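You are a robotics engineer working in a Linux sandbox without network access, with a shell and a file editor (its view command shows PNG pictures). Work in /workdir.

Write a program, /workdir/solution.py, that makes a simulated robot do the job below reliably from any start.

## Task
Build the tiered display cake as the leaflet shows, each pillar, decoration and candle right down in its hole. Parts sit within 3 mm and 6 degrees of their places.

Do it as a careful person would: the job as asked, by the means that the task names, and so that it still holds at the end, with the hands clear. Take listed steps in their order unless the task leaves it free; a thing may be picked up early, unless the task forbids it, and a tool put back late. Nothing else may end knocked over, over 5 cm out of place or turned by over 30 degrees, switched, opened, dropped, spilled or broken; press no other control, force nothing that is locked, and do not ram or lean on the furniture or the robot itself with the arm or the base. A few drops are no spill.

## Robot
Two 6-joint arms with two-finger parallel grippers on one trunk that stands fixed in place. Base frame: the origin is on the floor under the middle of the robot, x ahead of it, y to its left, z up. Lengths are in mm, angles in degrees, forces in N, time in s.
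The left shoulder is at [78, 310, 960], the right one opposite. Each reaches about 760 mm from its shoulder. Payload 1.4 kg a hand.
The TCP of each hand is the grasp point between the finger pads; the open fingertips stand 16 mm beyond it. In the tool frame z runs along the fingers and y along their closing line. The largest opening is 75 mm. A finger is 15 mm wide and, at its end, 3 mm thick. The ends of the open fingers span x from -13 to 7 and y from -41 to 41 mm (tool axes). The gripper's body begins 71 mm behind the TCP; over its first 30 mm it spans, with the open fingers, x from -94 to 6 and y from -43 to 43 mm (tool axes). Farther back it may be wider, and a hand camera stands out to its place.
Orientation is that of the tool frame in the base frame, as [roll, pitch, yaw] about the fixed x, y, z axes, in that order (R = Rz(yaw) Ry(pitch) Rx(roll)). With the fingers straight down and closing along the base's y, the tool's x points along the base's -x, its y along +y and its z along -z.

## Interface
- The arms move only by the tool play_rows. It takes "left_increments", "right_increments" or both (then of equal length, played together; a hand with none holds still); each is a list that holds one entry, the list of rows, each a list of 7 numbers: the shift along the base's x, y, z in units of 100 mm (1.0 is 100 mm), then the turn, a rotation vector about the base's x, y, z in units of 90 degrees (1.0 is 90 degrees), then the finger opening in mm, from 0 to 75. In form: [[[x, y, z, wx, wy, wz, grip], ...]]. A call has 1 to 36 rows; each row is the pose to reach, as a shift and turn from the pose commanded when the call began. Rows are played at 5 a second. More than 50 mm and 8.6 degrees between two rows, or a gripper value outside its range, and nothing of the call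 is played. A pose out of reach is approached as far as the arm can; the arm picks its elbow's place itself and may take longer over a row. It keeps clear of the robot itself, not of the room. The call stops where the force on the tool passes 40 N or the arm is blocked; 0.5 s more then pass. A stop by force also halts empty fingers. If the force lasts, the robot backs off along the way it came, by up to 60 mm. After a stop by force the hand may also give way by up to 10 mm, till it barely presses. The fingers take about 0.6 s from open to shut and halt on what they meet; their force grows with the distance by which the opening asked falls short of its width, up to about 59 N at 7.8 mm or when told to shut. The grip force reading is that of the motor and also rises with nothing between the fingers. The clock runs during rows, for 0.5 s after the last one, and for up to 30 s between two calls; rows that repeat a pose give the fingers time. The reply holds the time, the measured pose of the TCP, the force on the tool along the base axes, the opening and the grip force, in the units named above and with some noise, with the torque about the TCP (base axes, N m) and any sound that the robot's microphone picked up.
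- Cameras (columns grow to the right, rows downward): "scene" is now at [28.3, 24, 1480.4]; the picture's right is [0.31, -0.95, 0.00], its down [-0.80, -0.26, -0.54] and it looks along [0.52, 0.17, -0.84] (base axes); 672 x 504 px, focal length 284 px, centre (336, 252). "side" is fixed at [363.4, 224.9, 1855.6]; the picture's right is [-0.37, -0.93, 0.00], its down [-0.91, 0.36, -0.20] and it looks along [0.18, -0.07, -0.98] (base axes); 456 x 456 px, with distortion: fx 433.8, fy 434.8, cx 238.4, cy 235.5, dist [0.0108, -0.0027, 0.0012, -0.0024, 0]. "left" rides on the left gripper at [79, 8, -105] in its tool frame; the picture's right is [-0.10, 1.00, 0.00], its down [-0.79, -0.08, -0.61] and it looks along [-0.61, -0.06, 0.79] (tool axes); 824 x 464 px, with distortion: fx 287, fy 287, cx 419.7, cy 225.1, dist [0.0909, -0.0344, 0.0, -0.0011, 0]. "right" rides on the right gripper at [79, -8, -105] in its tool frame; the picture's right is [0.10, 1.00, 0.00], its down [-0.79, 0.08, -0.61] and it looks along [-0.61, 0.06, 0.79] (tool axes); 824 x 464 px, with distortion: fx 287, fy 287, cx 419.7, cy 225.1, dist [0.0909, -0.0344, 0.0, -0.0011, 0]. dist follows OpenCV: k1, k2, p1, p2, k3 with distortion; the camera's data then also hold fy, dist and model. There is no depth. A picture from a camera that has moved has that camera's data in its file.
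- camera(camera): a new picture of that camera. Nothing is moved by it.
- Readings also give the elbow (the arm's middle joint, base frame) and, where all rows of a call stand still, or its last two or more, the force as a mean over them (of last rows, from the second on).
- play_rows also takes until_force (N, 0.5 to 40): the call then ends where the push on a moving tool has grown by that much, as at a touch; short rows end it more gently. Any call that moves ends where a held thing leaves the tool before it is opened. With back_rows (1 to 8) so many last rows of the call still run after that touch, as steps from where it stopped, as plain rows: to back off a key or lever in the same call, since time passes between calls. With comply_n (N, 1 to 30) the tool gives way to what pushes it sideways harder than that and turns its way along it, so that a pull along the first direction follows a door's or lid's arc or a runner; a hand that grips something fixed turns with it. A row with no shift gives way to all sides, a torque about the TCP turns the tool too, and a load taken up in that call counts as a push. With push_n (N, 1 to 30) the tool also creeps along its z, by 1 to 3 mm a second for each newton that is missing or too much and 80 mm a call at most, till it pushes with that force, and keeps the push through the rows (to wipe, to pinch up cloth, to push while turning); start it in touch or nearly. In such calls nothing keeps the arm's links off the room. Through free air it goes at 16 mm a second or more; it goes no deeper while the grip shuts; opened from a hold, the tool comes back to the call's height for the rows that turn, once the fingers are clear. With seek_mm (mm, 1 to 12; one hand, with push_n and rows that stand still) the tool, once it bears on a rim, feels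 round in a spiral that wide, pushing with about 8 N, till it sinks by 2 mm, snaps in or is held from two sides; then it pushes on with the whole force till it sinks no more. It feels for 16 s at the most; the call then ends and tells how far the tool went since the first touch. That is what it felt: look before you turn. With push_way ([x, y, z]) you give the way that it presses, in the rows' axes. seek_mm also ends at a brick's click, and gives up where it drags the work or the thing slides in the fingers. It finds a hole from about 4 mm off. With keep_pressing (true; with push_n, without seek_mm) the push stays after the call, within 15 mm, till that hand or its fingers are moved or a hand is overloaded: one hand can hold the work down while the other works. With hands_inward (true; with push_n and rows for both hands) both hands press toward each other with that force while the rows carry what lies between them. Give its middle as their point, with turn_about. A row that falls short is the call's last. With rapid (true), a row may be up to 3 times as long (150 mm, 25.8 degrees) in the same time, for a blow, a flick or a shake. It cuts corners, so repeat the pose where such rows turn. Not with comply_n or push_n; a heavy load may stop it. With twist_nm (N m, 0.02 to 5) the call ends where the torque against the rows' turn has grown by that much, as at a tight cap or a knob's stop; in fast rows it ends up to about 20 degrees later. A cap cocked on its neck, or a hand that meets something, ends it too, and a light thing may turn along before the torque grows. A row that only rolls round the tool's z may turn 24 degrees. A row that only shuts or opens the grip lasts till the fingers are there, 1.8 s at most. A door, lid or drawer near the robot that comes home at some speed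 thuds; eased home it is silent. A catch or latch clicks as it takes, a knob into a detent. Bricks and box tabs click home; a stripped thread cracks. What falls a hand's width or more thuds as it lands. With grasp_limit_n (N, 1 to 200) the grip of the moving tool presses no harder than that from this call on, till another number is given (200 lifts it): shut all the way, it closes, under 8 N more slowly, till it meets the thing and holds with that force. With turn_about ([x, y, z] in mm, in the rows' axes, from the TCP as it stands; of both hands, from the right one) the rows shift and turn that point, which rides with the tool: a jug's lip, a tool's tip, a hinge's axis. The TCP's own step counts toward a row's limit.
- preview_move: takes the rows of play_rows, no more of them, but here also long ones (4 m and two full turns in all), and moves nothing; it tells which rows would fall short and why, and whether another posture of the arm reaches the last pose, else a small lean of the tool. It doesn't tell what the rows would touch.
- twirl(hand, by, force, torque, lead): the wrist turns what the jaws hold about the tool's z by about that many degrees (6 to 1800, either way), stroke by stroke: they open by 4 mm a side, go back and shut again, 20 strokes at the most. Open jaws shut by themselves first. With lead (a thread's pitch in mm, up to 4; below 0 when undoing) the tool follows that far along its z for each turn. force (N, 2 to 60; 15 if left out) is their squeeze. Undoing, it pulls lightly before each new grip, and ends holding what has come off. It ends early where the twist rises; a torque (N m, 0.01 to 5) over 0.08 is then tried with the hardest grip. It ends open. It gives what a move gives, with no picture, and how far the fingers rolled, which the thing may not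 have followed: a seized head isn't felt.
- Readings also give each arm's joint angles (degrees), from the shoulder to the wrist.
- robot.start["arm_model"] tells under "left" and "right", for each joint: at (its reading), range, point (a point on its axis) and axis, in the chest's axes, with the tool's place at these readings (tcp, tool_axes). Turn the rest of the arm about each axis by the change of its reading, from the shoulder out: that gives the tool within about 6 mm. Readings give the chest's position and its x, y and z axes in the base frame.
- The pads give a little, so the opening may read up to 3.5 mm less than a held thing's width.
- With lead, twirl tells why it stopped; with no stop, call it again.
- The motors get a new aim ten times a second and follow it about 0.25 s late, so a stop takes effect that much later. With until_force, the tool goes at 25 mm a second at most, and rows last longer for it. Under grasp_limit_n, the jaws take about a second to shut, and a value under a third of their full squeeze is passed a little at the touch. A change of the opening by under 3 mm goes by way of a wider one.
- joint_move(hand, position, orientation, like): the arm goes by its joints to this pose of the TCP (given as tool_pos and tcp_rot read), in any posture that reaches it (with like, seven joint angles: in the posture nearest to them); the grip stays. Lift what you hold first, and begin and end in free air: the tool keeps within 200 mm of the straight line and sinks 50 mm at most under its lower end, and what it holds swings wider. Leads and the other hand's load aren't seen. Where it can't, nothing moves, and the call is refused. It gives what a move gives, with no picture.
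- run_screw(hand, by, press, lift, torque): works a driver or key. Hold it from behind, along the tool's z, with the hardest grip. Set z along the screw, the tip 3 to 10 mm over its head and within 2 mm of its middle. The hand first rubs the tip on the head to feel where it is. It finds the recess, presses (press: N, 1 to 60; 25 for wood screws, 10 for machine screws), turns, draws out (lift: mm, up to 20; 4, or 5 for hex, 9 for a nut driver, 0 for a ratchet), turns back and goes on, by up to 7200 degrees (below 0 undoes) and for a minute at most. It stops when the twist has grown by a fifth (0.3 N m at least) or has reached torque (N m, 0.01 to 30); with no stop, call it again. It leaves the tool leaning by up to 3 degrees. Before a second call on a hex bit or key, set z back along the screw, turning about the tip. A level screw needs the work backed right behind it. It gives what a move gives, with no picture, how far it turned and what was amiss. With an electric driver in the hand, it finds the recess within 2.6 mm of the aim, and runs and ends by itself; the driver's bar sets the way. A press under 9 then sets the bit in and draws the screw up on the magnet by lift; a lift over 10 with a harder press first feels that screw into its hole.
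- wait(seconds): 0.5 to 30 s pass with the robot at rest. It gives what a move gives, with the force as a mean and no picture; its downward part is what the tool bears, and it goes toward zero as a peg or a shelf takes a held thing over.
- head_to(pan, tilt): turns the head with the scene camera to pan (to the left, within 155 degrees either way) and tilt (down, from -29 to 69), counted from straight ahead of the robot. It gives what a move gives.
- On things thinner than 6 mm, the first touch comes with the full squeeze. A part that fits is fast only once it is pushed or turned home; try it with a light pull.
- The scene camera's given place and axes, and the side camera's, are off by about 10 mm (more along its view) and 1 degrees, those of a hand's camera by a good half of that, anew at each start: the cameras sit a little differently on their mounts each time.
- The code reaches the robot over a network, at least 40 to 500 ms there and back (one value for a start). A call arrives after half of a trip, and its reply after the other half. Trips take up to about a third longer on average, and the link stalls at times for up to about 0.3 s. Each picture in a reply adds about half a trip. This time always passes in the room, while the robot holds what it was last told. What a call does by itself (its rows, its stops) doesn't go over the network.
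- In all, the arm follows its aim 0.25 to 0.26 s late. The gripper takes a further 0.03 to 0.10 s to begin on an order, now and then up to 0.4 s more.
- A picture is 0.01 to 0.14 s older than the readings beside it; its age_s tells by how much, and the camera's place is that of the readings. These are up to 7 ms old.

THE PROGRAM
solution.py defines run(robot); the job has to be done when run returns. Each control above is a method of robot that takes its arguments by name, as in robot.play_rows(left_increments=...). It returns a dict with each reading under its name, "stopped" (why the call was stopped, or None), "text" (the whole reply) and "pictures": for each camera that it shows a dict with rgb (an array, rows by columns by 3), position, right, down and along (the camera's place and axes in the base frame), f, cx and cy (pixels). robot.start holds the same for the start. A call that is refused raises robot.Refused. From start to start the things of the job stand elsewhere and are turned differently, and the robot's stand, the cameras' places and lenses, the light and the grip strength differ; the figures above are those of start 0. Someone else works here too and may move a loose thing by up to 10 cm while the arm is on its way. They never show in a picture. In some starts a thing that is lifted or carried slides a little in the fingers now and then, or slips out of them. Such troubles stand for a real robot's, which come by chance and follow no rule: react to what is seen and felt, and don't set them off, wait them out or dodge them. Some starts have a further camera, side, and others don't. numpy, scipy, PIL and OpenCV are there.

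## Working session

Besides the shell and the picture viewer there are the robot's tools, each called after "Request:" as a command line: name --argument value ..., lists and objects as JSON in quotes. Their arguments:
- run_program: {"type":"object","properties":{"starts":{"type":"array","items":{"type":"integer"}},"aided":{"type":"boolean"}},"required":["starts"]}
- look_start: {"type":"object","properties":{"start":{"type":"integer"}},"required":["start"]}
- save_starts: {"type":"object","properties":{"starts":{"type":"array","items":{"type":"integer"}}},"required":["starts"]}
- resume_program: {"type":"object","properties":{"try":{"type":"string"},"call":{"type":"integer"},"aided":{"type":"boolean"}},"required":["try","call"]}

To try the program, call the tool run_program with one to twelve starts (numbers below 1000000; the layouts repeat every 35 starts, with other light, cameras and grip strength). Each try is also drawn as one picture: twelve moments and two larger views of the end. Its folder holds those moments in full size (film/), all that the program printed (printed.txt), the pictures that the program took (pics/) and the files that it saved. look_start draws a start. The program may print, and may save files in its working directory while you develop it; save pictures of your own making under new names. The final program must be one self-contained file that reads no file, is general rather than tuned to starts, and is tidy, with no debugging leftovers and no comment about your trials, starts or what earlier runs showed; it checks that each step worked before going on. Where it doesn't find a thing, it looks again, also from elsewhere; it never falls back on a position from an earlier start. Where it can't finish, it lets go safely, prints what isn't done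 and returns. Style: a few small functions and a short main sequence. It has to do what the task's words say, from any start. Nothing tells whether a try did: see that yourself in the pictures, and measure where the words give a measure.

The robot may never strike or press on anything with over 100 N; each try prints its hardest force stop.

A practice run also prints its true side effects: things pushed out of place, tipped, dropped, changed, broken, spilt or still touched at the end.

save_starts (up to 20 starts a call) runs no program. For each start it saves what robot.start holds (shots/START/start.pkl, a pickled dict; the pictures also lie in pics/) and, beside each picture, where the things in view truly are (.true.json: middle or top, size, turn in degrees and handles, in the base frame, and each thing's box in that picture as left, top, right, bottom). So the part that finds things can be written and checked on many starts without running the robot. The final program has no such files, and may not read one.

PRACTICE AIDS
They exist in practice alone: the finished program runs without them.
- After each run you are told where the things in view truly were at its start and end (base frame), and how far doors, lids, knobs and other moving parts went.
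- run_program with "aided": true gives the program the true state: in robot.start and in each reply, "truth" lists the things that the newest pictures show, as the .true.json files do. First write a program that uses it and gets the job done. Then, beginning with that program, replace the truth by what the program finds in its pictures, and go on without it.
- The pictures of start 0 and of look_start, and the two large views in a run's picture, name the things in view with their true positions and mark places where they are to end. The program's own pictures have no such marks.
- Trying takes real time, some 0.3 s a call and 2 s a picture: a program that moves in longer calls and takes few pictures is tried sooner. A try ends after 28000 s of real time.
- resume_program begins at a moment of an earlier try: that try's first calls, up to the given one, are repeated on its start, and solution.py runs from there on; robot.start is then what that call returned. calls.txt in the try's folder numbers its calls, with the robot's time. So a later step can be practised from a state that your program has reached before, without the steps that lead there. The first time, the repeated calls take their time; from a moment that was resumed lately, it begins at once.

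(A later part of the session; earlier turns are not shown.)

View /workdir/w/a.png

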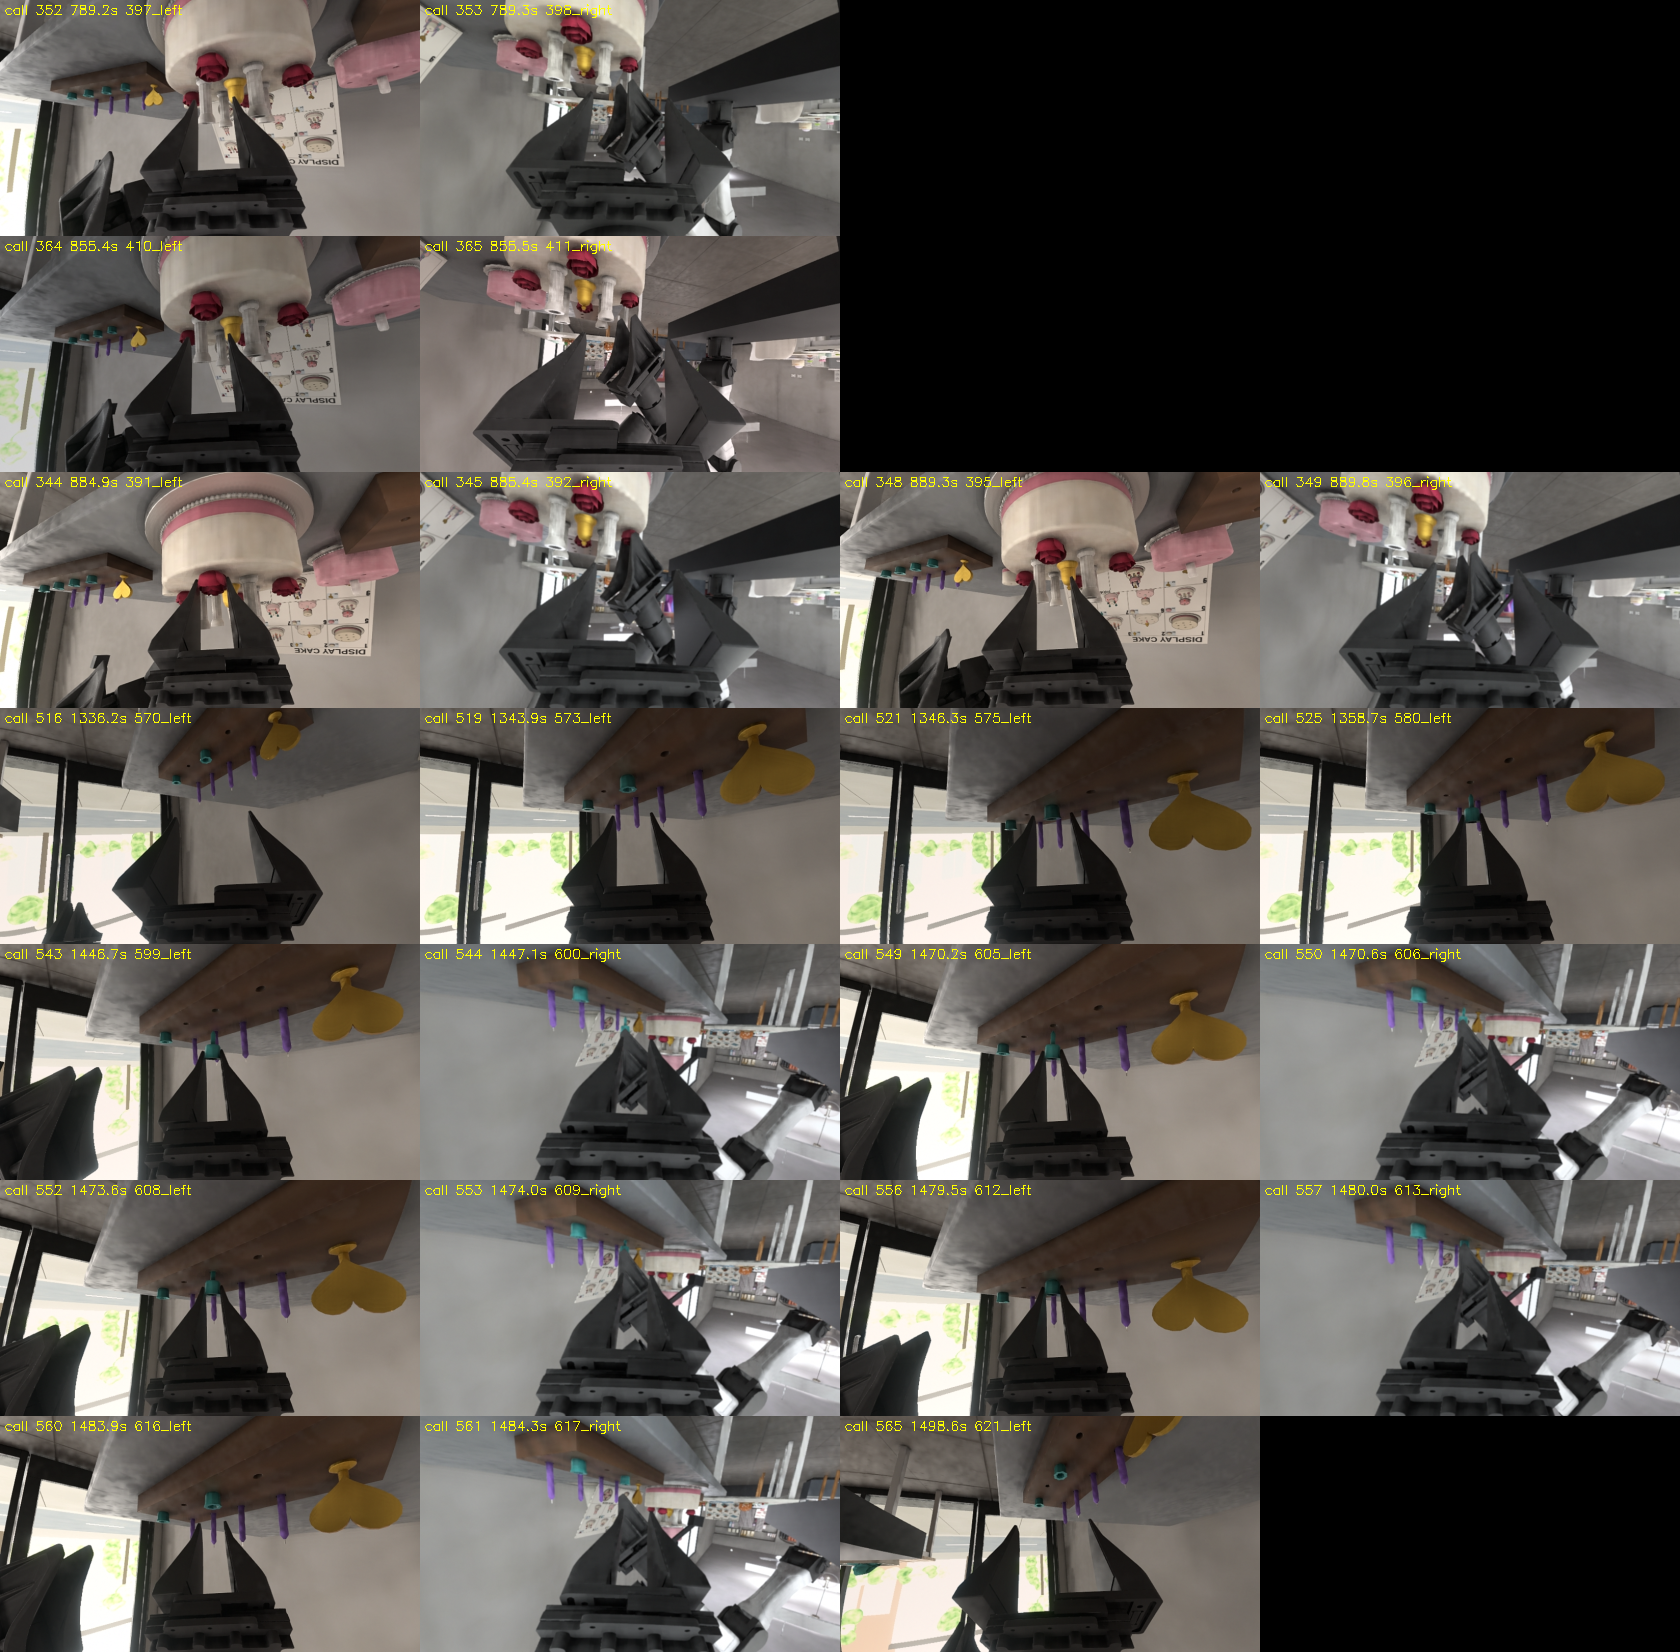

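```bash
cd /workdir && cp solution.py w/solution_044.py && md5sum w/solution_044.py && printf 'def run(robot):\n    print(robot.start.get("stopped"))\n    print(robot.start["text"][:1800])\n' > solution.py
```

```text
c50b2683cc5022c5f550383c7ce70a4f  w/solution_044.py
```

Request:
resume_program --try "044_start133" --call 529

```text
start 133: the program ran to its end; ended at 1379 s after 0 calls; force stops 0; side effects: dc holder2 is still touched; picture: runs/045_start133/film.png
truly, at the start (base frame, mm): large cake tier middle [562.0, 153.0, 781.0], turned -94.0 degrees; cake pillar middle [508.0, 577.0, 796.0], turned -90.0 degrees; sugar rose middle [452.0, 577.0, 781.0], turned -90.0 degrees; candle holder middle [408.0, -246.0, 765.0], turned -95.0 degrees; cake candle middle [464.0, -250.0, 780.0], turned -95.0 degrees; cake pillar middle [508.0, 527.0, 796.0], turned -90.0 degrees; sugar rose middle [452.0, 527.0, 781.0], turned -90.0 degrees; candle holder middle [413.0, -196.0, 765.0], turned -95.0 degrees; cake candle middle [468.0, -200.0, 780.0], turned -95.0 degrees; cake pillar middle [508.0, 477.0, 796.0], turned -90.0 degrees; sugar rose middle [452.0, 477.0, 781.0], turned -90.0 degrees; candle holder middle [417.0, -146.0, 765.0], turned -95.0 degrees; cake candle middle [473.0, -151.0, 780.0], turned -95.0 degrees; cake pillar middle [508.0, 427.0, 796.0], turned -90.0 degrees; sugar rose middle [452.0, 427.0, 781.0], turned -90.0 degrees; candle holder middle [421.0, -96.0, 765.0], turned -95.0 degrees
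truly, at the end (base frame, mm): large cake tier middle [456.0, 184.0, 781.0], turned -94.0 degrees; cake pillar middle [426.0, 219.0, 836.0], turned -133.0 degrees; sugar rose middle [533.0, 178.0, 821.0], turned -132.0 degrees; candle holder middle [408.0, -245.0, 765.0], turned -95.0 degrees; cake candle middle [464.0, -250.0, 780.0], turned -95.0 degrees; cake pillar middle [421.0, 153.0, 836.0], turned -162.0 degrees; sugar rose middle [451.0, 108.0, 821.0], turned 138.0 degrees; candle holder middle [455.0, 140.0, 940.0], turned -25.0 degrees; cake candle middle [469.0, -200.0, 780.0], turned -95.0 degrees; cake pillar middle [492.0, 214.0, 836.0], turned -151.0 degrees; sugar rose middle [462.0, 259.0, 821.0], turned -42.0 degrees; candle holder middle [494.0, 228.0, 1018.0], turned -130.0 degrees; cake candle middle [473.0, -151.0, 780.0], turned -95.0 degrees; cake pillar middle [487.0, 148.0, 836.0], turned -155.0 degrees; sugar rose middle [381.0, 189.0, 821.0], turned -124.0 degrees; candle holder middle [500.0, 180.0, 940.0], turned -53.0 degrees
None
time_s: 1378.8
left_tool_pos: [490.6, 231.9, 1037.5]
left_tcp_rot: [172.6, 45.3, 90.3]
left_contact_force: [-6.6, -0.8, -3.0]
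left_wrist_torque: [0.05, -0.04, -0.02]
left_finger_gap: 16.5
left_finger_force: 14.1
left_joint angles: [-2.6, 31.2, 0.0, 55.9, 84.7, 44.8, -85.7]
left_elbow: [215.7, 308.3, 1184.3]
left hand out of reach, approached as far as the arm can: row 7 (row 7: the arm would meet the other arm; short by 10.0 mm and 2.0 degrees)
right_tool_pos: [344.5, 147.0, 1039.9]
right_tcp_rot: [177.6, 49.8, -177.5]
right_contact_force: [-1.7, -7.7, -3.8]
right_wrist_torque: [0.05, 0.01, 0.06]
right_finger_gap: 24.2
right_finger_force: 0.0
right_joint angles: [66.9, 44.1, 0.0, 37.5, 68.7, 132.1, 51.6]
right_elbow: [140.8, -111.8, 1150.4]
left joints allow a turn about the tool's z of: [30.0, 0.0]
chest position: [-0.1, -0.1, 960.0]
chest axes: [[1.0, 0.0, 0.0], [0.0, 1.0, 0.0], [0.0, 0.0, 1.0]]
head pan, tilt: [15.1, 52.1]
```

```bash
cd /workdir && cp w/solution_044.py solution.py && md5sum solution.py
```

```text
c50b2683cc5022c5f550383c7ce70a4f  solution.py
```

```bash
cd /workdir && md5sum solution.py runs/04[234]_start*/solution.py | cut -d' ' -f1 | sort | uniq -c; python3 -B -c "import solution; print(solution.run)"; grep -nE "\bopen\(|pickle|imread|imwrite|np\.load|\['truth'\]|LOG" solution.py; grep -l Mishap runs/04[234]_start*/printed.txt | wc -l; cat runs/04[234]_start*/printed.txt | sort | uniq -c
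```

```text
     37 c50b2683cc5022c5f550383c7ce70a4f
<function run at 0x7f1ffbf92340>
13
      1 Mishap: the candle holder did not go into its place
      1 Mishap: the candle holder is not where it was
      1 Mishap: the candle was not seen well over its place
      1 Mishap: the heart was not seen well over its place
      1 Mishap: the low rack is not where it was
      5 Mishap: the pink tier is not where it was
      4 Mishap: the right hand found no free way
      1 Mishap: the small tier is out of reach
```

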